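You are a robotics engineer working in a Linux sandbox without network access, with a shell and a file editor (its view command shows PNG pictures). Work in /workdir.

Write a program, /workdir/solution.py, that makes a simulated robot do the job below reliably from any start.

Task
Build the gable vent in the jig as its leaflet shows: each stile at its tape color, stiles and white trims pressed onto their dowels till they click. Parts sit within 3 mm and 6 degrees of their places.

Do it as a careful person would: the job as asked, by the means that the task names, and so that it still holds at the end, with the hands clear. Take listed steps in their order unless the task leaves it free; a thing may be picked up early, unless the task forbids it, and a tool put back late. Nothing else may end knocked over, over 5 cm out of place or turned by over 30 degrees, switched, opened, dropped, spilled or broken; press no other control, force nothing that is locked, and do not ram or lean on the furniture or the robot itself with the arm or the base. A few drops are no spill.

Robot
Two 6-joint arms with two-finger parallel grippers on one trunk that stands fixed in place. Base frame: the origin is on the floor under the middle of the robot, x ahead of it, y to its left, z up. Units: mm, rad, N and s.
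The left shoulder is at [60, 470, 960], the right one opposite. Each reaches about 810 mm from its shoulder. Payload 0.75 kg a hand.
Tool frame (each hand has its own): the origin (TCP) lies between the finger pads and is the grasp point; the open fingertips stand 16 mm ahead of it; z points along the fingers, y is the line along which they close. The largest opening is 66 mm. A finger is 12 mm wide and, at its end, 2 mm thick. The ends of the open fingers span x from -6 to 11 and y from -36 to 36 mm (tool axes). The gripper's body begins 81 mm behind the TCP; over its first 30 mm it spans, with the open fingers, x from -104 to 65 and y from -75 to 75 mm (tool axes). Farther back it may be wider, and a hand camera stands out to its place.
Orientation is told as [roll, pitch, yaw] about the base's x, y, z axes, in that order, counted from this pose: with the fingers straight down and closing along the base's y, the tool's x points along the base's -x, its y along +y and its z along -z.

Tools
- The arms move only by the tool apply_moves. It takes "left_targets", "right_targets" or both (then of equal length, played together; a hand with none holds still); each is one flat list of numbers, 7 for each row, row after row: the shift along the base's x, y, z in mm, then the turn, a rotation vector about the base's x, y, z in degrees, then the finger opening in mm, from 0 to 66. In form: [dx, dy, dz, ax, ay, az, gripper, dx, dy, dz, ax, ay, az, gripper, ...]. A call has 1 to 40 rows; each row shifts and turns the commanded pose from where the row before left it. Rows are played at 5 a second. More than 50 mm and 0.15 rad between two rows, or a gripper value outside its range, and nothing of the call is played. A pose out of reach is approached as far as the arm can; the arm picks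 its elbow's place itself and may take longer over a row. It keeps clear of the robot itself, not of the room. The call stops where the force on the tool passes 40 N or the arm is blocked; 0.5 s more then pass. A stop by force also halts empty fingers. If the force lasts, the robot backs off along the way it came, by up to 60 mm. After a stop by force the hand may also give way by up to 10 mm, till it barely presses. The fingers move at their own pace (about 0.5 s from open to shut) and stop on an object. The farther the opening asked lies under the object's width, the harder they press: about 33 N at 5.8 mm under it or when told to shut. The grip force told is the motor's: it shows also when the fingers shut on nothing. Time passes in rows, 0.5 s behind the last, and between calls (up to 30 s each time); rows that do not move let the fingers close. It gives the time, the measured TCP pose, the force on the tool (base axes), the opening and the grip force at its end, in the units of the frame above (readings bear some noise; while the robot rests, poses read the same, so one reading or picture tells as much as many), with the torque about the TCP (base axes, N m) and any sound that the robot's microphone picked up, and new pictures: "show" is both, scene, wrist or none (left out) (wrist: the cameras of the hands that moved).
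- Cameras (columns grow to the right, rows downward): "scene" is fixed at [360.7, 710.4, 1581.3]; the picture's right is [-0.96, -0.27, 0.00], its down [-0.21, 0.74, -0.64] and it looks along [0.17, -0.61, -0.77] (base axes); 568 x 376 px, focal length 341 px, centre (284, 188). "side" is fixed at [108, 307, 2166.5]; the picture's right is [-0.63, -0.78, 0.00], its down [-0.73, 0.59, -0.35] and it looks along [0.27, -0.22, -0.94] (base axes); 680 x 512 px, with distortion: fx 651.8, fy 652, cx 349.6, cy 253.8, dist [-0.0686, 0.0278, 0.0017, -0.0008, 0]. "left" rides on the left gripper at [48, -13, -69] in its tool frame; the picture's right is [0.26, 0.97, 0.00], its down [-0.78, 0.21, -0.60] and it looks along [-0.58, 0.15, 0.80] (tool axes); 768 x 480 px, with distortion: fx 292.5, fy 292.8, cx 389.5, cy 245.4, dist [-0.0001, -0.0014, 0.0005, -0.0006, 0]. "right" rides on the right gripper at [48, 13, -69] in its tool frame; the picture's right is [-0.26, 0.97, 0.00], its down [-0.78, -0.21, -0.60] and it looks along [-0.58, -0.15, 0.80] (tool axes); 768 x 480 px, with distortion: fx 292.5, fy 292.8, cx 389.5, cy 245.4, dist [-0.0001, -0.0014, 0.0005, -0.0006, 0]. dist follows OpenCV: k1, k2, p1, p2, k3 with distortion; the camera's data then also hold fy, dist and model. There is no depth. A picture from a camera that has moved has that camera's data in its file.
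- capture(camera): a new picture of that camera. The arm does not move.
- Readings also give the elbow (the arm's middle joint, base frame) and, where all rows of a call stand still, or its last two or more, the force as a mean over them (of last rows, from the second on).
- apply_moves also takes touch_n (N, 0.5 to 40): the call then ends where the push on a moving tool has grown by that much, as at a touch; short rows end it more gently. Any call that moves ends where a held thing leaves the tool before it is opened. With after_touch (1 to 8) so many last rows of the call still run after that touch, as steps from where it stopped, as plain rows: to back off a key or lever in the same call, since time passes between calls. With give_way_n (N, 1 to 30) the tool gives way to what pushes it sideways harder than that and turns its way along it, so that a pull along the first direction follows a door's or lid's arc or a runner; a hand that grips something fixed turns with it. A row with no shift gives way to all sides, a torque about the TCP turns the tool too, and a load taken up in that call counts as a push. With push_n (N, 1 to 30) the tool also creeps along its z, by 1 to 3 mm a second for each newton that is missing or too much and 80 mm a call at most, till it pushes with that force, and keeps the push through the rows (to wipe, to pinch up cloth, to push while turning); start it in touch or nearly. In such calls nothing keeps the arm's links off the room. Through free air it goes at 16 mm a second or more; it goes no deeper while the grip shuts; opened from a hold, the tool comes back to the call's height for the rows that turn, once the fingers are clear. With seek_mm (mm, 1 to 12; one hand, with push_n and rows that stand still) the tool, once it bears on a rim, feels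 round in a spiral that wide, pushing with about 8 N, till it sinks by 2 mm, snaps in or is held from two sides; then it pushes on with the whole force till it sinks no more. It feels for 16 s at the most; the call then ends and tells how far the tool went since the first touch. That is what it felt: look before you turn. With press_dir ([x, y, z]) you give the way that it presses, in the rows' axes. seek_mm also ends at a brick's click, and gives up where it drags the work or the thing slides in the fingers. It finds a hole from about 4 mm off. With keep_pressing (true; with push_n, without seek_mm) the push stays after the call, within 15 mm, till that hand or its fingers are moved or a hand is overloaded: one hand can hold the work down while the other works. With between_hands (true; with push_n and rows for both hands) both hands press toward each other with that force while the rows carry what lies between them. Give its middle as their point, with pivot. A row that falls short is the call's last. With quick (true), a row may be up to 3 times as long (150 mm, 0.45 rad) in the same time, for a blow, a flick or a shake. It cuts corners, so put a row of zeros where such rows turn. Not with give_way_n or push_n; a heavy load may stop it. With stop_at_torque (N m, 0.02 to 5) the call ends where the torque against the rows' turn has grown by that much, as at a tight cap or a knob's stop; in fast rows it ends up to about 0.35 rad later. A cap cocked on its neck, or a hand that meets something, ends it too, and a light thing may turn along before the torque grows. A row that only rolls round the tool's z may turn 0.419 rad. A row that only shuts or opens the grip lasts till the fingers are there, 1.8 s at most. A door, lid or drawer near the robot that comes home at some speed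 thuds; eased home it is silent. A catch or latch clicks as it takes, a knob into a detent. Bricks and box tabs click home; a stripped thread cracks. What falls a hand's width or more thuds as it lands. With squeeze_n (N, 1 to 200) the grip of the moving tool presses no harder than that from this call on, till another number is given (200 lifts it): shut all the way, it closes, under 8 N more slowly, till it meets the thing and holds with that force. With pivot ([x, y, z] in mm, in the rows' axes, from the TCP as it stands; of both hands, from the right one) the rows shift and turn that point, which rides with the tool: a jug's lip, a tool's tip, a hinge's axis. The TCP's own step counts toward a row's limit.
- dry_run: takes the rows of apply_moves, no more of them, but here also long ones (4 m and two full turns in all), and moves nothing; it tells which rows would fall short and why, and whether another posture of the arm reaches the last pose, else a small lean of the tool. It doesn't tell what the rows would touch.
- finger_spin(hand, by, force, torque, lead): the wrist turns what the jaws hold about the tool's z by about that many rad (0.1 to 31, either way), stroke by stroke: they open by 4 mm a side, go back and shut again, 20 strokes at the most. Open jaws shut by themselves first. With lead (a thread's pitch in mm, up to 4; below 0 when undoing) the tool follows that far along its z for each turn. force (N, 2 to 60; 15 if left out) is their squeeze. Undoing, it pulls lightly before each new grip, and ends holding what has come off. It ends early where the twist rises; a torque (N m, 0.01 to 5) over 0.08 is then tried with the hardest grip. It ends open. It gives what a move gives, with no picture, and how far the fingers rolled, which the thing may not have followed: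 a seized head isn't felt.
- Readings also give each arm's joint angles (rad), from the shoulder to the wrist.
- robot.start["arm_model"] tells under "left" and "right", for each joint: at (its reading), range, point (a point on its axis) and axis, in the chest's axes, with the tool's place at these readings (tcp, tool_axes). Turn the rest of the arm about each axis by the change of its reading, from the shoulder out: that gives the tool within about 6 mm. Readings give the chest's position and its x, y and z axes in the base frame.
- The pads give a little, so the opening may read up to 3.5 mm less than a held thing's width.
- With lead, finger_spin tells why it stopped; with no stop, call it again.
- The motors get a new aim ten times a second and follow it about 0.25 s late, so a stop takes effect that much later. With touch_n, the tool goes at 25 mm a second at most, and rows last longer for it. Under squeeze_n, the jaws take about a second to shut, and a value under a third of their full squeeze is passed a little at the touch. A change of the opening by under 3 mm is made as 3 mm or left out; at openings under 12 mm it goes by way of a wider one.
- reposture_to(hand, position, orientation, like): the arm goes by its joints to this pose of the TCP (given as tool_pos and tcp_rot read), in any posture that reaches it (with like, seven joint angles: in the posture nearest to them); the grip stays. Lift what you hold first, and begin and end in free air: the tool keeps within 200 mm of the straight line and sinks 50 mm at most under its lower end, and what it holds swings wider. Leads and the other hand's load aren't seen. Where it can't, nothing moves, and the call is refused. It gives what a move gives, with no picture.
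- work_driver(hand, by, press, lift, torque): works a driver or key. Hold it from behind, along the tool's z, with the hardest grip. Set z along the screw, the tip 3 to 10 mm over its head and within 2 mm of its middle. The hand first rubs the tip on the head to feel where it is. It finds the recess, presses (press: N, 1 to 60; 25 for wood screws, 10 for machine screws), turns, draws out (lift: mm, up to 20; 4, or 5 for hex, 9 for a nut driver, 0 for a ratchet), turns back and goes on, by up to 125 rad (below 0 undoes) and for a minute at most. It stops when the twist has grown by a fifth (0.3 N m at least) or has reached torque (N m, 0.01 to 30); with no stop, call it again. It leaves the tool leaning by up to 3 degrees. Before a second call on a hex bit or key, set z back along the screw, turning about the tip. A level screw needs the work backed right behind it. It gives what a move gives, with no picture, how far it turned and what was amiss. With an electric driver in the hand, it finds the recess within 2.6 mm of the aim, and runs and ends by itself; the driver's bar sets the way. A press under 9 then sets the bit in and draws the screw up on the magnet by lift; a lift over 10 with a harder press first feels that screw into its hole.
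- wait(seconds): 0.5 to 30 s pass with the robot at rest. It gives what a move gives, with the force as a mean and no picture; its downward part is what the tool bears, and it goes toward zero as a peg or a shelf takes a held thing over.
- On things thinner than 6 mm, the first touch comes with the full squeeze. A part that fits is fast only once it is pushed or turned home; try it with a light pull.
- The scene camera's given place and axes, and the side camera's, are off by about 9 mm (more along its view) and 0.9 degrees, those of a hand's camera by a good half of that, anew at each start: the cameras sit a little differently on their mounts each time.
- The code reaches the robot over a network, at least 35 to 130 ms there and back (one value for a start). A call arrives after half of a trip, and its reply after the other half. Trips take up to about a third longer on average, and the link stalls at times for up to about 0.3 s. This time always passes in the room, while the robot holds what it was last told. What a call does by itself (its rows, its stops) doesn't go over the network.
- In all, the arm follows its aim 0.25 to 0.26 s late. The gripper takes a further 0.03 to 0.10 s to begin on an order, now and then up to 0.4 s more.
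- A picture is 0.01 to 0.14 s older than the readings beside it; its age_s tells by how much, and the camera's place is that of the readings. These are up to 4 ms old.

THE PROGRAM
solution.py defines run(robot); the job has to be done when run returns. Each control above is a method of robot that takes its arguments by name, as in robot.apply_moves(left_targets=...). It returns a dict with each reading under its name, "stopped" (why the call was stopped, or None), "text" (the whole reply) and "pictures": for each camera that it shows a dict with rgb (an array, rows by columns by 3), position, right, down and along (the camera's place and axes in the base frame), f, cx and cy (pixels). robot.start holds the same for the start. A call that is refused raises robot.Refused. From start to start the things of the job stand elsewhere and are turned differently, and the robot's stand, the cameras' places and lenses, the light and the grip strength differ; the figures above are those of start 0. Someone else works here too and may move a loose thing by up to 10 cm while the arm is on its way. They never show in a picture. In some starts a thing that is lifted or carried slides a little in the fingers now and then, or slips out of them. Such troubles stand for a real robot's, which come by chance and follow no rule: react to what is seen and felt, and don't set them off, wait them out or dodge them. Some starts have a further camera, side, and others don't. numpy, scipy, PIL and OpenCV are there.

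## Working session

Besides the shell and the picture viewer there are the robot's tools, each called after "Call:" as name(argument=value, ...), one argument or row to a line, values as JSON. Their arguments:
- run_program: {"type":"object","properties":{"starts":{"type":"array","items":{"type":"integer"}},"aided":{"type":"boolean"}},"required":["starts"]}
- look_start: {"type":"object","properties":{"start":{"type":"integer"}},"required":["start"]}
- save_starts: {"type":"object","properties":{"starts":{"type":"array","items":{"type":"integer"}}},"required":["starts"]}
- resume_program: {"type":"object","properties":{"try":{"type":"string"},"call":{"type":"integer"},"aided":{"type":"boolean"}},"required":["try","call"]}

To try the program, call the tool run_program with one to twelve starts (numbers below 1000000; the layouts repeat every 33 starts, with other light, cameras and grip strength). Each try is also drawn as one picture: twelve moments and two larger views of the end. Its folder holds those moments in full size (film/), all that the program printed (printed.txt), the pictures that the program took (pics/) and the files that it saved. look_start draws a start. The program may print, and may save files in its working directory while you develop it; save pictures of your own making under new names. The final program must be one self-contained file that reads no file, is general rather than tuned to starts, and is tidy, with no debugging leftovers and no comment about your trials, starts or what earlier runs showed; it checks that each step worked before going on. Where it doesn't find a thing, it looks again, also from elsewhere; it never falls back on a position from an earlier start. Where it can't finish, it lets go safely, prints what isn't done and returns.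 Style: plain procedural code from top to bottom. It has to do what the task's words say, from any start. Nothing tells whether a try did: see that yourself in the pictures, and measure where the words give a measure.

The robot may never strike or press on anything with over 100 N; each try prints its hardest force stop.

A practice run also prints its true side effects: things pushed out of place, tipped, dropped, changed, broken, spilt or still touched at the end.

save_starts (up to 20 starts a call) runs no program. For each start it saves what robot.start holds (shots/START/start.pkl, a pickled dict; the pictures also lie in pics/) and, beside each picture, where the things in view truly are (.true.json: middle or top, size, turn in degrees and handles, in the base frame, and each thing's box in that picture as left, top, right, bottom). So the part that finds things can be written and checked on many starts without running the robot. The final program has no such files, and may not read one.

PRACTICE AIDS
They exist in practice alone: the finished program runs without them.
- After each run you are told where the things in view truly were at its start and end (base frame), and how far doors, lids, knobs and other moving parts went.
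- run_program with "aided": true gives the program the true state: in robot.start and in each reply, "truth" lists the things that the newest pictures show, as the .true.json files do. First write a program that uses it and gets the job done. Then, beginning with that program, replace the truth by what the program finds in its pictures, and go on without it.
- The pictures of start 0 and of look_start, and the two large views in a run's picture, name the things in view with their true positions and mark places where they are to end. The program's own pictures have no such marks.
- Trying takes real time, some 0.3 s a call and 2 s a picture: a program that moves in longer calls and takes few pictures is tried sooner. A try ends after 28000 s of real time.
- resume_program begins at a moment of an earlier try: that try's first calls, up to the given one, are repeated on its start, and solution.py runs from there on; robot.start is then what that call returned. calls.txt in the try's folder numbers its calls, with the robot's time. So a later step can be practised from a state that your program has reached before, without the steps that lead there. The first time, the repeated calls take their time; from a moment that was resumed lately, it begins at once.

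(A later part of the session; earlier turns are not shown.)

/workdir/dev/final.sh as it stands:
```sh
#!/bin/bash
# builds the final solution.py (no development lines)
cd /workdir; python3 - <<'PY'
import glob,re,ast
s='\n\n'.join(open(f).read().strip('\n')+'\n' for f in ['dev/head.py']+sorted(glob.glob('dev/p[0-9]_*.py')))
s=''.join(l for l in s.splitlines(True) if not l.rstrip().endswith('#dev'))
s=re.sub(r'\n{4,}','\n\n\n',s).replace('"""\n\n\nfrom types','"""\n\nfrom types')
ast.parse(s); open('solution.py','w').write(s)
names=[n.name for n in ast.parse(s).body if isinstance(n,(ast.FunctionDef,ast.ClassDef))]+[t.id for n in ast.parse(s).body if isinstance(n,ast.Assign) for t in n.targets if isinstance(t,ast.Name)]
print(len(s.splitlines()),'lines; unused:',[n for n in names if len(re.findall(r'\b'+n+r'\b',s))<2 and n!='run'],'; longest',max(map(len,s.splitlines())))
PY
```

```bash
cd /workdir && dev/final.sh && sed -n 1,620p solution.py
```

```text
2582 lines; unused: [] ; longest 148
"""Builds the gable vent: stiles, end boards, slats, long trims and short trims, in the leaflet's order.

The hands' cameras find the frame and the parts by fitting their edges, and both arms are calibrated
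against the frame. Each part is picked up, passed to the other hand if its seat calls for that, measured
in the hand, guided into its seat, pressed home and measured there. After a setback the hands draw back,
whatever has gone astray is looked for again, and the step is planned anew.
"""

from types import SimpleNamespace as Bag

import cv2
import numpy as np
from scipy.optimize import least_squares
from scipy.spatial import ConvexHull
from scipy.spatial.transform import Rotation

# ---------------------------------------------------------------- poses (4 x 4, mm)

EX, EY, EZ = np.eye(3)


def unit(v):
    v = np.asarray(v, float)
    return v / np.maximum(np.linalg.norm(v, axis=-1, keepdims=True), 1e-12)


def pose(R=None, p=(0, 0, 0)):
    T = np.eye(4)
    if R is not None:
        T[:3, :3] = R
    T[:3, 3] = p
    return T


def shift(x, y=None, z=None):
    return pose(None, x if y is None else (x, y, z))


def spin(axis, degrees):
    return pose(cv2.Rodrigues(unit(axis) * np.radians(degrees))[0])


def inv(T):
    return pose(T[:3, :3].T, -T[:3, :3].T @ T[:3, 3])


def carry(T, points):
    return np.asarray(points, float) @ T[:3, :3].T + T[:3, 3]


def rotvec(R):
    return Rotation.from_matrix(R[:3, :3]).as_rotvec()


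def nudged(T, step, about):
    """T turned by step[3:] (rad) about a point and shifted by step[:3]."""
    R = cv2.Rodrigues(np.asarray(step[3:], float))[0]
    return pose(R, about - R @ about + step[:3]) @ T


def gap(A, B, at=(0, 0, 0)):
    """Distance (mm) at a point of the body and angle (degrees) between two poses."""
    return (np.linalg.norm(carry(A, at) - carry(B, at)),
            np.degrees(np.linalg.norm(rotvec(A[:3, :3] @ B[:3, :3].T))))


def heading(T):
    return np.degrees(np.arctan2(T[1, 0], T[0, 0]))


def flat(x, y, z, yaw):
    return shift(x, y, z) @ spin(EZ, yaw)


# ---------------------------------------------------------------- shapes of the parts
# Each part has its origin in the middle of its underside, x along its length and z up.

WOOD, WHITE, BLUE, GREEN, PINE, DARK = range(6)
TABLE_Z = 740.0
FRAME_H = 12.0
STILE_H = 44.0
DOWEL_H = 10.0
SLAT_LEAN = 40.0
SLOT_X = (-60.0, -20.0, 20.0, 60.0, 100.0)
END_SLOT_X = 119.0
SLOT_BACK = 74.0
DOWEL_Y = 82.0


def box(x0, x1, y0, y1, z0, z1):
    return np.array([(x, y, z) for x in (x0, x1) for y in (y0, y1) for z in (z0, z1)], float)


def dowel(x, y, z, height=DOWEL_H):
    a = np.radians(np.arange(0, 360, 30))
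    rings = ((3.0, z), (3.0, z + height - 1.2), (2.0, z + height))
    return np.array([(x + r * np.cos(t), y + r * np.sin(t), h) for r, h in rings for t in a])


def faces_of(points):
    eq = ConvexHull(points).equations
    return eq[np.unique(np.round(eq, 3) + 0.0, axis=0, return_index=True)[1]]


def inside(planes, points):
    return ((points @ planes[..., :3].transpose(0, 2, 1) + planes[:, None, :, 3]).max(2) < 0).any(0)


def build_shape(blocks, tapes=(), hidden=(), bevel=0.0):
    """Convex blocks (points, stuff) become points along the edges that a camera can see.

    Tapes are flat patches (corners, normal, stuff); hidden blocks only hide edges."""
    solids = [faces_of(p) for p, _ in blocks] + [faces_of(p) for p in hidden]
    most = max(len(f) for f in solids)
    planes = np.array([np.vstack([f] + [f[:1]] * (most - len(f))) for f in solids])
    rows = []

    def line(a, b, n1, n2, stuff, radius):
        n = max(1, int(round(np.linalg.norm(b - a) / 2.0)))
        for t in (np.arange(n) + 0.5) / n:
            rows.append(np.r_[a + t * (b - a), unit(b - a), n1, n2, stuff, radius])

    for (points, stuff), faces in zip(blocks, solids):
        on = np.abs(points @ faces[:, :3].T + faces[:, 3]) < 1e-2
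        for i in range(len(faces)):
            for j in range(i):
                ends = points[on[:, i] & on[:, j]]
                if len(ends) == 2:
                    line(*ends, faces[i, :3], faces[j, :3], stuff, 0.0 if stuff == PINE else bevel)
    r = np.array(rows)
    n1, n2 = r[:, 6:9], r[:, 9:12]
    bend = (n1 * n2).sum(1, keepdims=True)
    off1, off2 = unit(n2 - bend * n1), unit(n1 - bend * n2)
    buried = np.zeros(len(r), bool)
    for n, off in ((n1, off1), (n2, off2)):
        buried |= inside(planes, r[:, :3] + 0.1 * n - 0.3 * off)
    rows = list(r[~buried])
    for corners, normal, stuff in tapes:
        corners = np.array(corners, float)
        for a, b in zip(corners, np.roll(corners, -1, 0)):
            out = unit(np.cross(b - a, normal))
            out *= np.sign(out @ (a - corners.mean(0)))
            line(a + 0.1 * normal, b + 0.1 * normal, normal, out, stuff, 0.0)
    r = np.array(rows)
    corners = np.vstack([p for p, stuff in blocks if stuff != PINE])
    return Bag(planes=planes, at=r[:, :3], along=r[:, 3:6], n1=r[:, 6:9], n2=r[:, 9:12],
               stuff=r[:, 12].astype(int), bevel=r[:, 13], lo=corners.min(0), hi=corners.max(0),
               material=blocks[0][1], blocks=[p for p, stuff in blocks if stuff != PINE],
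               boxes=[(corners.min(0), corners.max(0))] + [(p.min(0), p.max(0)) for p, stuff in blocks if stuff == PINE])


def patch(x0, x1, y0, y1, z):
    return [(x0, y0, z), (x1, y0, z), (x1, y1, z), (x0, y1, z)]


def frame_shape():
    blocks = [(box(-150, 150, *y, 0, FRAME_H), WOOD) for y in ((-105, -66), (66, 105))]
    blocks += [(box(*x, -66, 66, 0, FRAME_H), WOOD) for x in ((-150, -110), (110, 150))]
    blocks += [(dowel(x, y, FRAME_H, 14.0), PINE) for x in (-100, 60) for y in (-DOWEL_Y, DOWEL_Y)]
    hidden = [box(-110.2, 110.2, -66.2, 66.2, 0, FRAME_H - 6)]
    for sx in (-1, 1):
        for sy in (-1, 1):
            hidden.append(box(sx * 110, sx * 167, sy * 104.9, sy * 122, -1, 10))
            hidden.append(box(sx * 149.9, sx * 167, sy * 68, sy * 122, -1, 10))
    tapes = [(patch(-45, 5, s * 80, s * 103, FRAME_H), EZ, c) for s, c in ((-1, BLUE), (1, GREEN))]
    return build_shape(blocks, tapes, hidden, bevel=0.8)


def stile_shape(colour):
    """The slots face +y on the blue stile and -y on the green one."""
    s = 1 if colour == BLUE else -1
    slope = np.tan(np.radians(SLAT_LEAN))
    walls = [[(-135, 0), (-135, 44)]]
    for x, half, lean, flare in ([(-END_SLOT_X, 6.5, 0, 2.0)] + [(x, 5.85, slope, 2.6) for x in SLOT_X]
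                                 + [(END_SLOT_X, 6.5, 0, 2.0)]):
        for side in (-1, 1):
            foot = x + side * half
            walls.append([(foot, 0), (foot - 40 * lean, 40), (foot - 44 * lean + side * flare, 44)])
    walls.append([(135, 0), (135, 44)])
    blocks = [(box(-135, 135, -11 * s, 5 * s, 0, STILE_H), WOOD)]
    for left, right in zip(walls[::2], walls[1::2]):
        blocks.append((np.array([(x, y * s, z) for x, z in left + right for y in (5, 11)], float), WOOD))
    blocks += [(dowel(x, -3 * s, STILE_H), PINE) for x in (-80, 80)]
    side = [(x, -11 * s, z) for x, z in ((-45, 21), (5, 21), (5, 43), (-45, 43))]
    tapes = [(patch(-45, 5, -10.5 * s, 4.5 * s, STILE_H), EZ, colour), (side, -s * EY, colour)]
    return build_shape(blocks, tapes)


def plain_shape(length, width, height, stuff, dowels=()):
    blocks = [(box(-length / 2, length / 2, -width / 2, width / 2, 0, height), stuff)]
    return build_shape(blocks + [(dowel(x, 0, height), PINE) for x in dowels], bevel=0.8)


def rack_shape():
    blocks = [(box(-55, 55, -125, 125, 0, 6), WOOD)]
    for x in (-42, 42):
        blocks += [(box(x - 6, x + 6, max(y - 12, -125), min(y + 12, 125), 6, 20), WOOD) for y in range(-119, 120, 34)]
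    return build_shape(blocks)


def leaflet_shape():
    """The printed sheet leans back; its origin is the middle of its lower edge."""
    shape = build_shape([(np.array([(x, y + d, z) for x in (-210, 210) for y, z in ((0, 2), (151, 264)) for d in (0, 3)]), WHITE)])
    shape.boxes = [(np.array([-210, 0.57 * z, 0]), np.array([210, 195, z + 38])) for z in range(0, 230, 38)]
    return shape


SHAPES = {
    "rack": rack_shape(),
    "leaflet": leaflet_shape(),
    "frame": frame_shape(),
    "blue stile": stile_shape(BLUE),
    "green stile": stile_shape(GREEN),
    "end board": plain_shape(147, 12, 44, WOOD, (-35, 35)),
    "slat": plain_shape(146, 8, 49, WOOD),
    "long trim": plain_shape(278, 40, 18, WHITE),
    "short trim": plain_shape(122, 40, 18, WHITE),
}


def make_body(kind, T=None):
    return Bag(kind=kind, shape=SHAPES[kind], T=np.eye(4) if T is None else T.copy(), solid=True, placed=False,
               astray=False, rack=None, way_out=None)


def make_zone(*boxes):
    """A room to keep out of, given as (x0, x1, y0, y1, z0, z1) boxes."""
    return Bag(kind="zone", T=np.eye(4), solid=False,
               shape=Bag(boxes=[(np.array(b[::2], float), np.array(b[1::2], float)) for b in boxes]))


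def corners_of(body):
    return carry(body.T, box(*np.column_stack([body.shape.lo, body.shape.hi]).ravel()))


def middle_of(body):
    return carry(body.T, (body.shape.lo + body.shape.hi) / 2)


# ---------------------------------------------------------------- pictures and edge fitting

def project(view, T, points):
    """Pixels and depths of base-frame points for a camera at T."""
    c = (points - T[:3, 3]) @ T[:3, :3]
    depth = c[..., 2]
    z = np.maximum(depth, 1.0)
    x, y = np.clip(c[..., 0] / z, -3, 3), np.clip(c[..., 1] / z, -3, 3)
    k1, k2, p1, p2 = view.dist[:4]
    r2 = np.minimum(x * x + y * y, view.widest)
    radial = 1 + k1 * r2 + k2 * r2 * r2
    xd = x * radial + 2 * p1 * x * y + p2 * (r2 + 2 * x * x)
    yd = y * radial + p1 * (r2 + 2 * y * y) + 2 * p2 * x * y
    return np.stack([view.fx * xd + view.cx, view.fy * yd + view.cy], -1), depth


def sample(image, pixels):
    """An image's values at these pixels; an image of bytes is read as 0 to 1."""
    shape = pixels.shape[:-1]
    grid = pixels.reshape(shape[0], -1, 2).astype(np.float32)
    out = cv2.remap(image, grid[..., 0], grid[..., 1], cv2.INTER_LINEAR, borderMode=cv2.BORDER_CONSTANT)
    return out.reshape(shape + image.shape[2:]) / np.float32(255 if image.dtype == np.uint8 else 1)


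def ramp(x, low, high):
    return np.clip((x - low) / (high - low), 0, 1)


def make_view(picture):
    """A picture with its lens, its pose as told, and maps of brightness, tint and kind of stuff."""
    rgb = picture["rgb"].astype(np.float32)
    h, w = rgb.shape[:2]
    u, _, vt = np.linalg.svd(np.column_stack([picture[k] for k in ("right", "down", "along")]))
    view = Bag(fx=picture["f"], fy=picture.get("fy", picture["f"]), w=w, h=h,
               cx=picture["cx"], cy=picture["cy"], dist=np.array(picture.get("dist", np.zeros(5)), float),
               told=pose(u @ vt, picture["position"]), free=np.ones((h, w), np.float32))
    view.T = view.told.copy()
    view.widest = 1.3 * (w * w + h * h) / (4 * view.fx ** 2)
    soft = np.log(cv2.GaussianBlur(rgb, (0, 0), 1.1) + 6)
    red, yellow = soft[..., 0] - soft[..., 1], soft[..., 1] - soft[..., 2]
    light = soft.mean(2)
    grey = (light > 4.1) & (light < 5.45) & (red > -0.05) & (red < 0.24) & (yellow > -0.05) & (yellow < 0.33)
    cast = (np.median(red[grey]), np.median(yellow[grey])) if grey.sum() > 5000 else (0.09, 0.15)
    red, yellow = red - cast[0], yellow - cast[1]
    view.light = light
    wood = ramp(red + 0.3 * yellow, 0.12, 0.24)
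    view.stuff = np.uint8(255.4 * np.array([
        wood,
        (1 - wood) * ramp(light, 4.0, 4.5) * (1 - ramp(np.abs(red), 0.15, 0.25)),
        ramp(-yellow, 0.25, 0.4) * ramp(-red, 0.15, 0.3),
        ramp(-red, 0.25, 0.4) * ramp(yellow, 0.05, 0.2),
        ramp(red + yellow, 0.02, 0.12) * ramp(light, 3.8, 4.2),
        (1 - wood) * (1 - ramp(light, 4.5, 4.9))]))
    view.feature = np.dstack([np.sqrt(cv2.GaussianBlur(rgb, (0, 0), 0.6).mean(2) + 6) / 5.5,
                              1.6 * red, 0.8 * yellow]).astype(np.float32)
    return view


def hidden_by(planes, eye, points):
    """Which points lie behind one of the convex blocks, seen from the eye."""
    start = planes[..., :3] @ eye + planes[..., 3] + 0.25
    rate = (points - eye) @ planes[..., :3].transpose(0, 2, 1)
    t = -start[:, None, :] / np.where(np.abs(rate) < 1e-9, 1e-9, rate)
    enter = np.where(rate < 0, t, 0).max(2)
    leave = np.where(rate >= 0, t, 1).min(2)
    return (enter < np.minimum(leave, 1)).any(0)


def visible_edges(view, body, bodies, spacing=4.0):
    """The edge points of a body that the view should show, in the body's own axes."""
    s = body.shape
    eye = carry(inv(body.T), view.T[:3, 3])
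    ray = unit(eye - s.at)
    f1, f2 = (s.n1 * ray).sum(1), (s.n2 * ray).sum(1)
    taped = (s.stuff == BLUE) | (s.stuff == GREEN)
    outline = (f1 > 0) != (f2 > 0)
    crease = (np.minimum(f1, f2) > 0.12) & ((s.n1 * s.n2).sum(1) < 0.5) & (s.stuff < PINE)
    keep = np.where(taped, f1 > 0.15, outline | crease)
    out = unit(np.cross(s.along, ray))
    out *= np.sign((out * np.where(taped[:, None], s.n2, s.n1 + s.n2)).sum(1))[:, None]
    round_off = np.where(outline[:, None], out, unit(s.n1 + s.n2)) - s.n1 - s.n2
    at = s.at + s.bevel[:, None] * round_off
    pixels, depth = project(view, view.T, carry(body.T, at))
    step = np.linalg.norm(project(view, view.T, carry(body.T, at + 2 * s.along))[0] - pixels, axis=1)
    keep &= (depth > 15) & (step > 0.4) & (sample(view.free, pixels[:, None])[:, 0] > 0.99)
    keep &= (np.arange(len(at)) * 0.618034) % 1 < step / spacing
    index = np.flatnonzero(keep)
    for other in bodies:
        if len(index):
            to_other = inv(other.T) @ body.T
            lifted = s.at[index] + 0.2 * out[index]
            index = index[~hidden_by(other.shape.planes, carry(to_other, eye), carry(to_other, lifted))]
    return Bag(view=view, body=body, at=at[index], along=s.along[index], out=out[index],
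               stuff=s.stuff[index], outline=(outline | taped)[index],
               weight=np.clip(step[index] / spacing, 1, 2.5))


def draw_edges(e):
    """Where the edge points fall in the picture, and the outward normals there."""
    view, T = e.view, e.body.T
    e.pixel, depth = project(view, view.T, carry(T, e.at))
    e.zoom = np.clip(view.fx / np.maximum(depth, 1), 0.9, 4.0)
    tangent = unit(project(view, view.T, carry(T, e.at + 0.5 * e.along))[0] - e.pixel)
    e.normal = np.column_stack([-tangent[:, 1], tangent[:, 0]])
    outward = project(view, view.T, carry(T, e.at + 0.5 * e.out))[0] - e.pixel
    e.normal *= np.where((e.normal * outward).sum(1) < 0, -1, 1)[:, None]
    return tangent


def edge_rates(e, centre):
    """How the edge points move across their edges as the body shifts, and turns about the centre."""
    X = carry(e.body.T, e.at)
    pixels = project(e.view, e.view.T, X + 0.1 * np.eye(4, 3)[:, None])[0]
    slope = 10 * ((pixels[:3] - pixels[3]) * e.normal).sum(2).T
    return np.hstack([slope, np.cross(X - centre, slope)])


def in_pixels(e, width):
    return np.clip(width * e.zoom, 1.0, 20.0)


def search_edges(e, width):
    """For each edge point: places across the edge where the picture has a fitting step, with scores."""
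    view, tangent = e.view, draw_edges(e)
    reach = int(2.5 * in_pixels(e, width).max() + 2)
    offsets = np.arange(-reach - 3, reach + 4.0)
    across = e.pixel[:, None] + offsets[None, :, None] * e.normal[:, None]
    strips = [sample(view.feature, across + k * tangent[:, None]) for k in (-2.5, -1, 1, 2.5)]
    profile = np.mean(strips, 0)
    size = np.linalg.norm(profile[:, 2:] - profile[:, :-2], axis=2)
    lengthwise = np.linalg.norm(strips[0] - strips[3], axis=2)[:, 1:-1]
    left, mid, right = size[:, 1:-3], size[:, 2:-2], size[:, 3:-1]
    peak = (mid > left) & (mid >= right)
    e.offset = offsets[3:-3] + np.clip(0.5 * (right - left) / np.maximum(2 * mid - left - right, 1e-6), -0.5, 0.5)
    own = np.zeros(across.shape[:2], np.float32)
    for stuff in np.unique(e.stuff):
        rows = e.stuff == stuff
        own[rows] = sample(view.stuff[stuff], across[rows])
    inner, outer = np.maximum(own[:, :-6], own[:, 1:-5]), own[:, 6:]
    brighter = ramp(profile[:, 1:-5, 0] - profile[:, 5:-1, 0], -0.05, 0.1)
    darker = ramp(profile[:, 5:-1, 0] - profile[:, 1:-5, 0], 0.05, 0.4)
    contrast = np.select([e.stuff[:, None] == WHITE, e.stuff[:, None] == DARK],
                         [0.2 + 0.8 * brighter, darker], 1 - 0.45 * outer)
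    likely = inner * np.where(e.outline[:, None], contrast, 0.6 * outer)
    free = sample(view.free, across)
    strength = np.maximum(mid - 0.7 * lengthwise[:, 2:-2] - 0.015, 0)
    e.score = peak * likely * strength / (strength + 0.07) * (np.minimum(free[:, :-6], free[:, 6:]) > 0.99)


def matched(e, width):
    """Distance to the likeliest steps near each edge point, and how much that match counts."""
    pixel = project(e.view, e.view.T, carry(e.body.T, e.at))[0]
    miss = e.offset - ((pixel - e.pixel) * e.normal).sum(1)[:, None]
    pull = e.score * np.exp(-0.5 * (miss / in_pixels(e, width)[:, None]) ** 2)
    total = (pull * e.score).sum(1)
    return (pull * e.score * miss).sum(1) / (total + 1e-9), pull.max(1)


def cross_matrix(v):
    return np.array([[0, -v[2], v[1]], [v[2], 0, -v[0]], [-v[1], v[0], 0]])


def tie(node, sigma, to=None, about=(0, 0, 0), axes=np.eye(3)):
    """A prior that keeps a view or body where it is now, alone or relative to another one.

    sigma: mm along and degrees about the axes, at the point `about`; both are given in the node's frame."""
    sigma = np.repeat(sigma, 3) if len(sigma) == 2 else np.array(sigma, float)
    return Bag(node=node, to=to, T=node.T.copy() if to is None else inv(to.T) @ node.T, axes=axes,
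               about=np.array(about, float), sigma=np.r_[sigma[:3], np.radians(sigma[3:])])


def fit(views, bodies, ties, widths, others=()):
    """Moves the tied views and bodies till the bodies' edges lie on the pictures' edges.

    The widths (mm) tell how far from an edge its match is sought, stage by stage."""
    nodes = list({id(t.node): t.node for t in ties}.values())
    slot = {id(n): slice(6 * i, 6 * i + 6) for i, n in enumerate(nodes)}
    centre = np.mean([b.T[:3, 3] for b in bodies], 0)
    edges, H, strain = [], np.eye(6 * len(nodes)), 0.0
    for stage, width in enumerate(widths):
        if stage % 2 == 0:
            edges = [visible_edges(v, b, list(bodies) + list(others), 4.0 if width < 3 else 7.0)
                     for v in views for b in bodies if id(v) in slot or id(b) in slot]
            edges = [e for e in edges if len(e.at)]
        for e in edges:
            search_edges(e, width)
        for _ in range(4):
            H, g, strain = np.zeros((6 * len(nodes),) * 2), np.zeros(6 * len(nodes)), 0.0
            for e in edges:
                miss, weight = matched(e, width)
                rates = edge_rates(e, centre)
                J = np.zeros((len(rates), len(g)))
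                for node, sign in ((e.body, 1), (e.view, -1)):
                    if id(node) in slot:
                        J[:, slot[id(node)]] = sign * rates
                weight = weight * e.weight / (2.1 * in_pixels(e, width)) ** 2
                H += J.T @ (J * weight[:, None])
                g += J.T @ (weight * miss)
            for t in ties:
                want = t.T if t.to is None else t.to.T @ t.T
                at, axes = carry(t.node.T, t.about), (want[:3, :3] @ t.axes).T
                miss = np.r_[axes @ (carry(want, t.about) - at), axes @ rotvec(want @ inv(t.node.T))] / t.sigma
                rate = np.block([[axes, -axes @ cross_matrix(at - centre)], [np.zeros((3, 3)), axes]])
                J = np.zeros((6, len(g)))
                for node, sign in ((t.node, 1), (t.to, -1)):
                    if id(node) in slot:
                        J[:, slot[id(node)]] = sign * rate / t.sigma[:, None]
                H += J.T @ J
                g += J.T @ miss
                strain += miss @ miss
            step = np.linalg.solve(H, g)
            for n in nodes:
                n.T = nudged(n.T, step[slot[id(n)]], centre)
    result = Bag(edges=edges, strain=strain, spread=np.linalg.inv(H), slot=slot, centre=centre, total=0.0)
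    for e in edges:
        e.hit = matched(e, 0.7)[1]
        result.total += (e.hit * e.weight).sum()
    return result


def support(result, body=None, view=None):
    """Share and number of edge points that were found again in the pictures."""
    hits = [e.hit > 0.12 for e in result.edges if (body is None or e.body is body) and (view is None or e.view is view)]
    hits = np.concatenate(hits) if hits else np.zeros(0)
    return hits.sum() / max(len(hits), 1), int(hits.sum())


def edges_found(view, body, others):
    """Whether the view shows each edge point that it should show of a body, and the points' stuff."""
    e = visible_edges(view, body, [body] + others, 2.0)
    if not len(e.at):
        return np.zeros(1, bool), np.full(1, WOOD)
    search_edges(e, 1.0)
    return matched(e, 1.0)[1] > 0.12, e.stuff


# ---------------------------------------------------------------- the arms

UPPER_ARM = np.array([60.0, 0.0, 300.0])
FOREARM = 300.0
HAND = 199.7
WIDE_OPEN = 66.0
FINGER_TIP = 16.0
JOINT_LOW = np.array([-2.9, -1.7, 0.42, -2.9, 0.2, -2.95])
JOINT_HIGH = np.array([2.9, 1.19, 2.7, 2.9, 2.12, 2.95])
LEVERS = np.array([600.0, 600.0, 400.0, 200.0, 200.0, 80.0])


def turns(axis, angles):
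    """Rotation matrices about y (1) or z (2)."""
    i, j = (2, 0) if axis == 1 else (0, 1)
    R = np.zeros(np.shape(angles) + (3, 3))
    R[..., axis, axis] = 1
    R[..., i, i] = R[..., j, j] = np.cos(angles)
    R[..., j, i] = np.sin(angles)
    R[..., i, j] = -np.sin(angles)
    return R


def chain(arm, q):
    """Elbow, wrist and tool pose for joint angles, as the robot itself reckons them."""
    A = turns(2, q[..., 0]) @ turns(1, q[..., 1])
    elbow = arm.shoulder + A @ UPPER_ARM
    A = A @ turns(1, q[..., 2])
    wrist = elbow + FOREARM * A[..., 2]
    A = A @ turns(2, q[..., 3]) @ turns(1, q[..., 4]) @ turns(2, q[..., 5])
    T = np.zeros(q.shape[:-1] + (4, 4))
    T[..., :3, :3], T[..., :3, 3], T[..., 3, 3] = A, wrist + HAND * A[..., 2], 1
    return elbow, wrist, T


def solve(arm, T):
    """Joint angles (elbow up) for tool poses as the robot reckons them; too far gives a straight elbow."""
    w = T[..., :3, 3] - HAND * T[..., :3, 2] - arm.shoulder
    out, far, upper = np.hypot(w[..., 0], w[..., 1]), np.linalg.norm(w, axis=-1), np.linalg.norm(UPPER_ARM)
    swing = np.arctan2(w[..., 1], w[..., 0])
    lift = np.arctan2(out, w[..., 2]) - np.arccos(np.clip((upper ** 2 + far ** 2 - FOREARM ** 2) / (2 * upper * far), -1, 1))
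    fore = np.arctan2(out - upper * np.sin(lift), w[..., 2] - upper * np.cos(lift))
    lift = lift - np.arctan2(UPPER_ARM[0], UPPER_ARM[2])
    M = np.swapaxes(turns(2, swing) @ turns(1, fore), -1, -2) @ T[..., :3, :3]
    return np.stack([swing, lift, fore - lift, np.arctan2(M[..., 1, 2], M[..., 0, 2]),
                     np.arccos(np.clip(M[..., 2, 2], -1, 1)), np.arctan2(M[..., 2, 1], -M[..., 2, 0])], -1)


def tool_at(arm, q=None):
    """Where the tool really is at these joint readings."""
    return arm.base @ chain(arm, (arm.q if q is None else q) + arm.offsets)[2]


def joints_for(arm, T):
    q = solve(arm, inv(arm.base) @ T) - arm.offsets
    return (q + np.pi) % (2 * np.pi) - np.pi


def leeway(q):
    """How far (rad) the joints stay inside their working range; below zero is out of reach."""
    return np.minimum(q - JOINT_LOW, JOINT_HIGH - q).min(-1)


def take_readings(arm, reply):
    R = Rotation.from_euler("xyz", reply[arm.side + "_tcp_rot"]).as_matrix() @ np.diag([-1.0, 1.0, -1.0])
    arm.read = pose(R, reply[arm.side + "_tool_pos"])
    mirror = -1 if arm.side == "left" else 1
    arm.joints = [float(a) for a in reply[arm.side + "_joint angles"]]
    coarse = np.delete(arm.joints, 2) * [mirror, 1, 1, mirror, 1, mirror]
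    fine = solve(arm, arm.read)
    arm.q = fine if np.abs(fine - coarse).max() < 0.02 else coarse
    arm.opening = reply[arm.side + "_opening"]
    arm.squeeze = reply[arm.side + "_grip_force"]
    arm.force = np.array(reply[arm.side + "_wrist_force"], float)


def make_arm(side, start):
    arm = Bag(side=side, shoulder=np.array([60.0, 470.0 if side == "left" else -470.0, 960.0]),
              base=np.eye(4), offsets=np.zeros(6), errors=np.zeros(18), sights=[], fingers_seen=None,
              sag=np.zeros(6), way=np.zeros(6), grip=WIDE_OPEN, held=None, hold=None, width=0.0, claims=[],
              unsure=True, unseen=0, misses=0)
    take_readings(arm, start)
    view = make_view(start["pictures"][side])
    arm.lens = {k: getattr(view, k) for k in ("fx", "fy", "cx", "cy", "w", "h", "dist", "widest")}
    arm.told_mount = inv(arm.read) @ view.told
    arm.mount = arm.told_mount.copy()
    return arm


def set_errors(arm, errors):
    """Errors of the stand (6), the joints' zeros (6) and the camera's mount (6), each in units of its usual size."""
    size = np.r_[7, 7, 7, np.radians([0.5, 0.5, 0.5, 1, 1, 1, 3, 3, 4]), 4, 4, 8, np.radians([0.6, 0.6, 0.6])]
    x = errors * size
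    arm.errors = errors
    arm.base = nudged(np.eye(4), x[:6], arm.shoulder)
    arm.offsets = x[6:12]
    arm.mount = arm.told_mount @ nudged(np.eye(4), x[12:], np.zeros(3))


def pose_miss(A, B, centre):
    D = A @ inv(B)
    return np.r_[carry(D, centre) - centre, cv2.Rodrigues(D[:3, :3])[0].ravel()]


def note_sight(world, view, result):
    """Keeps a camera pose that was measured against the frame, for the calibration of its arm."""
    spread = result.spread[result.slot[id(view)], result.slot[id(view)]]
    lever = np.eye(6)
    lever[:3, 3:] = cross_matrix(carry(view.T, (0, 0, 85)) - result.centre)
    spread = spread + lever @ np.diag([0.5] * 3 + [np.radians(0.12)] * 3) ** 2 @ lever.T
    to_frame = inv(world.frame.T)
    view.arm.sights.append(Bag(q=view.q, T=to_frame @ view.T, centre=carry(to_frame, result.centre),
                               weight=np.linalg.cholesky(np.linalg.inv(spread)).T))


def sight_misses(arm, frame_pose):
    cameras = tool_at(arm, np.array([s.q for s in arm.sights]).reshape(-1, 6)) @ arm.mount
    misses = [s.weight @ pose_miss(T, frame_pose @ s.T, carry(frame_pose, s.centre)) for s, T in zip(arm.sights, cameras)]
    if arm.fingers_seen is not None:
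        miss = pose_miss(inv(arm.mount), inv(arm.fingers_seen), carry(inv(arm.mount), (0, 0, FINGER_TIP)))
        misses.append(miss / np.r_[0.5, 0.5, 1.5, np.radians([0.8, 0.8, 0.5])])
    return np.concatenate([m / (1 + m @ m / 40) ** 0.25 for m in misses] + [arm.errors])


def calibrate(world, arms, move_frame=False):
    """Fits the arms' errors (and at first the frame's place) to all that their cameras have measured."""
    start = world.frame.T

    def misses(x):
        if move_frame:
            world.frame.T = shift(10 * x[-3], 10 * x[-2], 0) @ start @ spin(EZ, x[-1])
        for i, arm in enumerate(arms):
            set_errors(arm, x[18 * i:18 * i + 18].copy())
        return np.concatenate([sight_misses(arm, world.frame.T) for arm in arms] + [0.01 * x[-3:]])

    x = np.concatenate([arm.errors for arm in arms] + [np.zeros(3)])
    misses(least_squares(misses, x, max_nfev=6).x)


# ---------------------------------------------------------------- keeping clear

def finger_corners(opening, side, back=-81.0, grow=0.0):
    return np.array([(x * (5 + 0.22 * (FINGER_TIP - z) + grow), side * (opening / 2 + y), z + (z > 0) * grow)
                     for z in (FINGER_TIP, back) for x in (-1, 1)
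                     for y in (-grow, 2.1 + 0.366 * (FINGER_TIP - z) + grow)])
```

```bash
cd /workdir && sed -n 620,1130p solution.py
```

```text
                     for y in (-grow, 2.1 + 0.366 * (FINGER_TIP - z) + grow)])


def finger_balls(opening):
    """Points (x, y, z, radius) that outline the two fingers."""
    balls = []
    for z in (16, 9, 2, -6, -15, -26, -38, -52, -67):
        half, thick = 5 + 0.22 * (FINGER_TIP - z), 2.1 + 0.366 * (FINGER_TIP - z)
        r = thick / 2
        for x in (-max(half - r, 0.4 * half), max(half - r, 0.4 * half)):
            balls += [(x, side * (opening / 2 + r), z - (z > 15) * r, r) for side in (-1, 1)]
    return np.array(balls)


BODY_BALLS = np.array([(0, y, -103, 27) for y in (-56, -28, 0, 28, 56)]
                      + [(x, 0, z, 28) for x in (-82, -45) for z in (-104, -130)]
                      + [(50, 0, -76, 25), (42, 0, -108, 25), (0, 0, -140, 38), (0, 0, -175, 40)], float)


def part_balls(shape):
    size = shape.hi - shape.lo
    r = size.min() / 2
    spots = [np.linspace(lo + r, hi - r, int(np.ceil((hi - lo - 2 * r) / max(1.5 * r, 14))) + 1)
             for lo, hi in zip(shape.lo, shape.hi)]
    points = np.stack(np.meshgrid(*spots), -1).reshape(-1, 3)
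    return np.column_stack([points, np.full(len(points), 1.15 * r)])


def placed_balls(T, balls):
    centres = balls[:, :3] @ np.swapaxes(T[..., :3, :3], -1, -2) + T[..., None, :3, 3]
    return np.concatenate([centres, np.broadcast_to(balls[:, 3:], centres.shape[:-1] + (1,))], -1)


def hand_balls(opening, held=None, hold=None):
    balls = [finger_balls(opening), BODY_BALLS]
    if held is not None:
        balls.append(placed_balls(hold, part_balls(held.shape)))
    return np.vstack(balls)


def arm_balls(arm, q, hand):
    """Balls over the hand (given in tool axes) and the arm's links, for joint readings q."""
    elbow, wrist, T = chain(arm, q + arm.offsets)
    links = [wrist + t * (elbow - wrist) for t in (0, 0.25, 0.5, 0.75, 1)] + [0.75 * elbow + 0.25 * arm.shoulder]
    links = carry(arm.base, np.stack(links, -2))
    links = np.concatenate([links, np.full(links.shape[:-1] + (1,), 48.0)], -1)
    return np.concatenate([placed_balls(arm.base @ T, hand), links], -2)


def boxes_of(bodies):
    """The bodies' bounding boxes, ready for box_clearance."""
    rows = [(b.T[:3, :3], carry(b.T, (lo + hi) / 2), (hi - lo) / 2) for b in bodies for lo, hi in b.shape.boxes]
    return Bag(axes=np.hstack([R for R, _, _ in rows]), middle=np.concatenate([c @ R for R, c, _ in rows]),
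               half=np.concatenate([h for _, _, h in rows]))


def blocks_of(body):
    """Like boxes_of for one body, but the rack is told block by block."""
    shape = Bag(boxes=[(p.min(0), p.max(0)) for p in body.shape.blocks]) if body.kind == "rack" else body.shape
    return boxes_of([Bag(T=body.T, shape=shape)])


def box_clearance(balls, boxes):
    d = np.abs(balls[..., :3].astype(np.float32) @ boxes.axes.astype(np.float32) - boxes.middle.astype(np.float32))
    d = (d - boxes.half.astype(np.float32)).reshape(d.shape[:-1] + (-1, 3))
    deepest = np.maximum(np.maximum(d[..., 0], d[..., 1]), d[..., 2])
    d = np.maximum(d, 0) ** 2
    d = np.sqrt(d[..., 0] + d[..., 1] + d[..., 2]) + np.minimum(deepest, 0)
    return (d.min(-1) - balls[..., 3]).min(-1)


def overlap(a, b):
    """How deep (mm) two bodies reach into each other, their dowels aside."""
    main = boxes_of([Bag(T=b.T, shape=Bag(boxes=b.shape.boxes[:1]))])
    return -box_clearance(placed_balls(a.T, part_balls(a.shape)) * (1, 1, 1, 0.87), main)


def ball_clearance(balls, others):
    d2 = (balls[..., :3] ** 2).sum(-1)[..., None] + (others[:, :3] ** 2).sum(-1) - 2 * balls[..., :3] @ others[:, :3].T
    return ((np.sqrt(np.maximum(d2, 0)) - others[:, 3]).min(-1) - balls[..., 3]).min(-1)


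def other_arm(world, arm):
    return world.arms[1] if arm is world.arms[0] else world.arms[0]


def standing(world, but=()):
    """All that stands or lies about, apart from what the hands hold."""
    skip = {id(b) for b in but} | {id(arm.held) for arm in world.arms}
    return [b for b in world.fixtures + world.parts if id(b) not in skip]


def solids(world, but=()):
    return [b for b in standing(world, but) if b.solid]


def room_clearance(world, balls, but=()):
    return np.minimum(box_clearance(balls, boxes_of(standing(world, but))), (balls[..., 2] - balls[..., 3]).min(-1) - TABLE_Z)


def own_balls(arm, q=None):
    return arm_balls(arm, arm.q if q is None else q, hand_balls(max(arm.opening, arm.grip), arm.held, arm.hold))


def clearance(world, arm, q):
    """Room (mm) round an arm and its load at joint readings q, from the other arm too."""
    balls, other = own_balls(arm, q), other_arm(world, arm)
    taken = own_balls(other, np.array([other.q] + other.claims)).reshape(-1, 4)
    return np.minimum(room_clearance(world, balls), ball_clearance(balls, taken))


def may_swivel(kind, width):
    """Whether the grip is on a dowel round which the part would swing if it were tilted."""
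    return ("stile" in kind) & (width < 7)


def table_edge(world):
    return world.frame.T[0, 3] - 125


def route(world, arm, goal, margin=25.0, tilt=22.0):
    """Corners of a way in joint space that keeps clear of everything, and a load over the table; or None."""
    ends = np.array([arm.q, goal])
    end_room, end_tools = clearance(world, arm, ends), tool_at(arm, ends)
    keep_level = arm.held is not None and may_swivel(arm.held.kind, arm.width)

    def clear(a, b):
        q = np.linspace(a, b, int(np.abs((b - a) * LEVERS).sum() / 25) + 2)
        tools = tool_at(arm, q)
        if keep_level and (tools @ arm.hold)[:, 2, 2].min() < np.cos(np.radians(tilt)):
            return False
        if arm.held is not None and margin > 20:
            x = (np.concatenate([end_tools, tools]) @ arm.hold)[:, 0, 3]
            if x.min() < min(x[0] - 10, x[1] - 10, table_edge(world) + 10):
                return False
        away = np.linalg.norm(tools[:, None, :3, 3] - end_tools[:, :3, 3], axis=2)
        need = np.minimum(margin, (end_room - 3 + 0.15 * away).min(1))
        return all((clearance(world, arm, q[k::4]) >= need[k::4]).all() for k in range(min(4, len(q))))

    if clear(*ends):
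        return [goal]
    sides = []
    for end in ends:
        T = tool_at(arm, end)
        moved = [shift(0, 0, up) @ T @ shift(0, 0, -back) for up, back in ((50, 0), (0, 70), (50, 70), (120, 60), (60, 160))]
        sides.append([end] + [q for q in joints_for(arm, np.array(moved)) if leeway(q) > 0 and clear(end, q)])
    pairs = sorted(((i + j, i, j) for i in range(len(sides[0])) for j in range(len(sides[1]))))[1:]
    for _, i, j in pairs:
        if clear(sides[0][i], sides[1][j]):
            return [sides[0][i]] * (i > 0) + [sides[1][j]] * (j > 0) + [goal]
    for size in np.linspace(0.2, 1.0, 120):
        i, j = (int(world.dice.integers(len(s))) for s in sides)
        via = ends[0] + world.dice.random(6) * (ends[1] - ends[0]) + size * world.dice.normal([0, -0.4, 0.1, 0, 0, 0], 0.4)
        if keep_level:
            midway = between(*end_tools, [world.dice.uniform(0.3, 0.7)])[0]
            via = joints_for(arm, shift(size * world.dice.normal((0, 0, 80), 50)) @ midway)
        if leeway(via) > 0 and clear(sides[0][i], via) and clear(via, sides[1][j]):
            return [sides[0][i]] * (i > 0) + [via] + [sides[1][j]] * (j > 0) + [goal]
    return None


# ---------------------------------------------------------------- moving
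# A joint stands off its command by its sag and, against its way of moving, by the play that friction gives it.

PLAY = np.array([4.0, 10.0, 6.5, 1.5, 1.0, 3.0]) / 1000


class Setback(Exception):
    """A step did not go as planned."""


def note_reply(world, reply):
    for arm in world.arms:
        take_readings(arm, reply)
        if arm.held is not None:
            arm.held.T = tool_at(arm) @ arm.hold


def send(world, arm, aims, **options):
    """Plays commanded poses, one a row. Gives the reason if the robot stopped early."""
    rows, last = [], arm.aim
    for T in aims:
        step = np.r_[T[:3, 3] - last[:3, 3], np.degrees(rotvec(T @ inv(last)))]
        n = int(max(np.linalg.norm(step[:3]) / 48, np.linalg.norm(step[3:]) / 8.3)) + 1
        rows += [np.r_[step / n, arm.grip]] * n
        last = T
    for first in range(0, len(rows), 40):
        targets = {arm.side + "_targets": np.concatenate(rows[first:first + 40]).tolist()}
        reply = world.robot.apply_moves(**targets, **options)
        note_reply(world, reply)
        heard = " ".join(line for line in reply["text"].splitlines() if line.startswith("heard"))
        world.snaps += heard.count("snap") + heard.count("click")
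        world.pops += heard.count("pop")
        if reply["stopped"]:
            arm.aim, arm.unsure = arm.read.copy(), True
            return reply["stopped"]
        if "out of reach" in reply["text"]:
            guess_command(arm)
            return "out of reach"
    arm.aim = last
    if "push_n" in options:
        guess_command(arm)
    return None


def usual_sag(q):
    upper, fore = np.sin(q[..., 1] + 0.2), np.sin(q[..., 1] + q[..., 2])
    none = np.zeros_like(upper)
    return -np.stack([none, 7 * upper + 11 * fore, 14 * fore, none, none, none], -1) / 1000


def follow(world, arm, path, learn=0.5, **options):
    """Takes the joints through these readings, one a row, allowing for sag and play."""
    start, way, last, aims = arm.q, arm.way, arm.q, []
    for q in path:
        way, last = np.where(np.abs(q - last) * LEVERS > 0.1, np.sign(q - last), way), q
        aims.append(q + usual_sag(q) + arm.sag + way * PLAY)
    aims = np.array(aims)
    aims[:, 2] = np.maximum(aims[:, 2], 0.25)
    stopped = send(world, arm, chain(arm, aims)[2], **options)
    for hand in world.arms:
        if hand.held is not None and hand.opening < min(hand.width, np.min(hand.held.shape.hi - hand.held.shape.lo)) - 4.2:
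            part, hand.held = hand.held, None
            part.astray = True
            raise Setback("the %s has slipped out of the %s hand" % (part.kind, hand.side))
    if stopped and "touch_n" not in options:
        raise Setback(stopped)
    arm.way = way
    arm.sag = np.clip(arm.sag + learn * (path[-1] - arm.q), -0.02, 0.02)


def eased(n):
    t = np.arange(1, n + 1) / n
    return 0.5 * t + 0.5 * t * t * (3 - 2 * t)


def swing(world, arm, goal):
    """Moves to joint readings on a straight line in joint space."""
    if arm.unsure:
        take_command(world, arm)
    poses = tool_at(arm, np.linspace(arm.q, goal, 9))
    far, turn = np.sum([gap(a, b) for a, b in zip(poses, poses[1:])], 0)
    pace = 1.0 if arm.held is None else 0.7
    n = int(max(far / 36, turn / 6.2) / pace) + 1
    follow(world, arm, arm.q + eased(n)[:, None] * (goal - arm.q))
    arm.unsure |= gap(tool_at(arm), poses[-1])[0] > 9 or np.abs(arm.q - goal).max() > 0.035


def travel(world, arm, T):
    """Takes the tool to a pose in free air, round whatever is in the way."""
    goal = joints_for(arm, T)
    if leeway(goal) < -0.03:
        raise Setback("out of reach")
    make_room(world, arm, [T])
    corners = route(world, arm, goal)
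    if corners is None:
        park(world, other_arm(world, arm))
        corners = route(world, arm, goal) or route(world, arm, goal, 10.0, 40.0) or route(world, arm, goal, 10.0, 180.0)
    if corners is None:
        raise Setback("no free way")
    for q in corners:
        swing(world, arm, q)


def park(world, arm):
    """Draws an arm back to its own side."""
    outward = 1 if arm.side == "left" else -1
    rest = np.array([-0.25 * outward, -0.25, 1.85, 0, 1.5, 0])
    for q in route(world, arm, rest) or route(world, arm, rest, 10.0) or []:
        swing(world, arm, q)


def between(A, B, t):
    step = np.r_[B[:3, 3] - A[:3, 3], rotvec(B @ inv(A))]
    return np.array([nudged(A, k * step, A[:3, 3]) for k in t])


def glide(world, arm, *poses, pace=12.0, learn=0.5, **options):
    """Moves the tool on straight lines through these poses, by so many mm a row."""
    corners, lines = [tool_at(arm), *poses], []
    for A, B in zip(corners, corners[1:]):
        far, turn = gap(A, B)
        lines.append(between(A, B, eased(int(max(far, 3 * turn) / pace) + 1)))
    path = joints_for(arm, np.concatenate(lines))
    if np.abs(np.diff(np.vstack([arm.q, path]), axis=0)).max() > 0.6:
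        raise Setback("the wrist would have to turn over")
    follow(world, arm, path, learn, **options)


def tool_miss(arm, T):
    """How far the fingers, or the ends of what they hold, are from where they would be with the tool at T."""
    spots = np.array([(-15.0, 0, 0), (15, 0, 16)])
    if arm.held is not None:
        spots = carry(arm.hold, [arm.held.shape.lo * (0.7, 0, 0), arm.held.shape.hi * (0.7, 0, 0)])
    return np.linalg.norm(carry(tool_at(arm), spots) - carry(T, spots), axis=1).max()


def settle(world, arm, T, within=0.9, tries=6):
    """Corrects the joints till the tool stands at T. Gives what is left of the miss."""
    goal = joints_for(arm, T)
    for _ in range(tries):
        if tool_miss(arm, T) < within:
            break
        follow(world, arm, [goal], learn=0.5)
    return tool_miss(arm, T)


def hover(world, arm, T, within=1.2, pace=8.0):
    """Glides to a pose in free air and makes sure that the tool has got there."""
    for _ in range(2):
        if arm.unsure:
            take_command(world, arm)
        glide(world, arm, T, pace=pace)
        if settle(world, arm, T, within, 4) < within + 3.5:
            return
        arm.unsure = True
    raise Setback("the %s hand does not get to its place" % arm.side)


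def set_grip(world, arm, opening, **options):
    arm.grip = float(np.clip(opening, 0, WIDE_OPEN))
    send(world, arm, [arm.aim] * 3, **options)


def guess_command(arm):
    arm.aim = chain(arm, arm.q + usual_sag(arm.q) + arm.sag)[2]
    arm.unsure = True


def take_command(world, arm):
    """Makes the commanded pose a known one that leaves the arm where it is."""
    arm.sag = np.zeros(6)
    guess_command(arm)
    angles = Rotation.from_matrix(arm.aim[:3, :3] @ np.diag([-1.0, 1.0, -1.0])).as_euler("xyz")
    try:
        note_reply(world, world.robot.reposture_to(hand=arm.side, position=arm.aim[:3, 3].tolist(),
                                                   orientation=angles.tolist(), like=list(arm.joints)))
    except world.robot.Refused:
        return
    arm.unsure = False


def make_room(world, arm, tools):
    """Draws the other arm back if it is in the way of these tool poses."""
    other = other_arm(world, arm)
    if other.held is None and ball_clearance(own_balls(arm, joints_for(arm, np.array(tools))), own_balls(other)).min() < 25:
        park(world, other)


# ---------------------------------------------------------------- looking with the hands' cameras

def blank_out(view, points):
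    """Marks what a convex thing with these corners covers as unusable in the view."""
    local = carry(inv(view.T), points)
    near, far = local[local[:, 2] < 8], local[local[:, 2] >= 8]
    if len(far):
        t = (far[:, None, 2:] - 8) / (far[:, None, 2:] - near[None, :, 2:])
        local = np.vstack([far, (far[:, None] + t * (near[None] - far[:, None])).reshape(-1, 3)])
        pixels = local[:, :2] / local[:, 2:] * (view.fx, view.fy) + (view.cx, view.cy)
        cv2.fillConvexPoly(view.free, cv2.convexHull(np.clip(pixels, -9000, 9000).astype(np.int32)), 0.0)


def mask_arms(world, view):
    view.free[:] = 1
    view.free[:4] = view.free[-4:] = view.free[:, :4] = view.free[:, -4:] = 0
    tool = view.T @ inv(view.arm.mount)
    for side in (-1, 1):
        blank_out(view, carry(tool, finger_corners(view.opening, side, -50.0, 1.5)))
        blank_out(view, carry(tool, box(-30, 30, side * (view.opening / 2 + 2), side * (view.opening / 2 + 42), -85, -48)))
    other = other_arm(world, view.arm)
    for side in (-1, 1):
        blank_out(view, carry(tool_at(other), finger_corners(other.opening, side, grow=2.0)))
    for ball in arm_balls(other, other.q, BODY_BALLS):
        blank_out(view, ball[:3] + 1.1 * ball[3] * BALL_CORNERS)


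BALL_CORNERS = unit([(x, y, z) for x in (-1, 0, 1) for y in (-1, 0, 1) for z in (-1, 0, 1) if x or y or z])


def take_view(world, arm):
    view = make_view(world.robot.capture(camera=arm.side)["pictures"][arm.side])
    view.arm, view.q, view.opening, view.T = arm, arm.q, arm.opening, tool_at(arm) @ arm.mount
    mask_arms(world, view)
    return view


def camera_towards(arm, eyes, target, rolls, above=20.0):
    """Tool poses with the camera at the eyes, seeing the target so many degrees above the picture's middle."""
    along = unit(target - eyes)
    down = unit(EX - along * along[..., :1])
    T = np.zeros(eyes.shape[:-1] + (4, 4))
    T[..., :3, :3] = np.stack([np.cross(down, along), down, along], -1) @ turns(2, np.radians(rolls))
    T[..., :3, 3], T[..., 3, 3] = eyes, 1
    return T @ spin(EX, -above) @ inv(arm.mount)


def imagined_view(world, arm, q):
    view = Bag(**arm.lens, arm=arm, opening=arm.grip, T=tool_at(arm, q) @ arm.mount)
    view.free = np.ones((view.h, view.w), np.float32)
    mask_arms(world, view)
    return view


def insight(world, view, body, centre):
    """How much a view would tell about a body's pose, as an information matrix."""
    e = visible_edges(view, body, [b for b in world.fixtures + world.parts if b.solid], 8.0)
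    if len(e.at) < 4:
        return np.zeros((6, 6))
    draw_edges(e)
    rates = edge_rates(e, centre)
    return rates.T @ (rates * (e.weight * np.where(e.outline, 0.25, 0.08))[:, None])


def doubt_left(information, body):
    """The rms error (mm) at the ends of a body that this information leaves."""
    spread = np.linalg.inv(information + np.diag([0.1] * 3 + [800.0] * 3))
    reach = cross_matrix(0.6 * body.shape.hi[0] * body.T[:3, 0])
    return np.sqrt(np.trace(spread[:3, :3] + reach @ spread[3:, 3:] @ reach.T + 200 * spread[3:, 3:]))


def view_points(world, arm, target, distances, tilts=(5, 75), count=900):
    """Joint readings with room round the arm from which its camera sees the target."""
    tilt, bearing = np.radians(world.dice.uniform(*tilts, count)), world.dice.uniform(0, 2 * np.pi, count)
    eyes = target + world.dice.uniform(*distances, (count, 1)) * np.column_stack(
        [np.sin(tilt) * np.cos(bearing), np.sin(tilt) * np.sin(bearing), np.cos(tilt)])
    q = joints_for(arm, camera_towards(arm, eyes, target, world.dice.uniform(-180, 180, count)))
    q = q[(leeway(q) > 0.04) & (np.abs(q[:, 3]) < 1.9) & (q[:, 4] > 0.35)]
    return q[clearance(world, arm, q) > 28] if len(q) else q


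def go_and_look(world, arm, body, earlier=(), against=None, distances=(130, 300)):
    """Takes a picture from where it tells most about a body's pose, beyond what earlier views tell."""
    centre = middle_of(body)
    known = sum((insight(world, v, body, centre) for v in earlier), np.zeros((6, 6)))
    options = []
    for q in [arm.q] + list(view_points(world, arm, centre, distances)[:40]):
        view = imagined_view(world, arm, q)
        information = insight(world, view, body, centre)
        if against is not None:
            anchor = sum(insight(world, view, b, centre) for b in against) + np.diag([0.4] * 3 + [2e4] * 3)
            information = information - information @ np.linalg.solve(information + anchor, information)
        options.append((doubt_left(known + information, body) * (1 + 0.03 * np.abs(q - arm.q).max()), len(options), q))
    for _, index, q in sorted(options)[:6]:
        corners = route(world, arm, q) if index else []
        if corners is not None:
            for corner in corners:
                swing(world, arm, corner)
            break
    return take_view(world, arm)


def finger_shape():
    shape = build_shape([(finger_corners(WIDE_OPEN, side, -12.0), DARK) for side in (-1, 1)])
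    keep = np.r_[np.flatnonzero(shape.at[:, 2] > -11.9), np.repeat(np.flatnonzero(shape.at[:, 2] > 15.9), 3)]
    for field in ("at", "along", "n1", "n2", "stuff", "bevel"):
        setattr(shape, field, getattr(shape, field)[keep])
    return shape


def measure_fingers(arm, views):
    """Finds the open fingertips in the hand's own pictures, which ties the camera to the tool."""
    views = [Bag(**{**vars(v), "T": np.eye(4), "free": np.ones_like(v.free)}) for v in views]
    best = None
    for depth in (-7, 0, 7):
        fingers = Bag(shape=finger_shape(), T=inv(arm.mount))
        prior = tie(fingers, (5, 0.5))
        fingers.T = shift(0, 0, depth) @ fingers.T
        result = fit(views, [fingers], [prior], (14, 10, 6, 3, 1.5, 1))
        if support(result)[0] > 0.6 and (best is None or result.total > best):
            best, arm.fingers_seen = result.total, inv(fingers.T)


def sight_frame(world, view, doubt=(10, 5)):
    """Measures a view's pose against the frame. Gives whether that worked."""
    start = view.T
    widths = (12, 8, 5, 3, 1.5, 1, 0.6, 0.6)
    result = fit([view], [world.frame], [tie(view, doubt, about=(0, 0, 85))], widths, solids(world, [world.frame]))
    share, count = support(result)
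    if share < 0.55 or count < 120 or result.strain > 40:
        view.T = start
        return False
    note_sight(world, view, result)
    return True


FINE = (1.8, 1.2, 0.8, 0.5)
COARSE = (6, 4, 2.5, 1.5, 0.8, 0.5)


def view_tie(view):
    return tie(view, (1.4, 0.3), about=(0, 0, 85))


def built(world, but=None):
    return [world.frame] + [p for p in world.parts if p.placed and p is not but]


def fit_from(world, part, starts, views, prior, anchors=(), enough=0.75):
    """Fits a part from several first guesses and keeps the best. Gives the share of its edges found.

    With anchors, the views are corrected by what they show of those; without, the first view is taken as it is."""
    told, best = [v.T for v in views], None
    others = solids(world, [part, *anchors])
    for start, widths in [(starts[0], FINE)] + [(start, COARSE) for start in starts]:
        part.T = start
        for view, T in zip(views, told):
            view.T = T
        ties = [tie(part, **prior)] + [view_tie(v) for v in views[not anchors:]]
        result = fit(views, [part, *anchors], ties, widths, others)
        share, count = support(result, part)
        buried = any(overlap(part, anchor) > 10 for anchor in anchors)
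```

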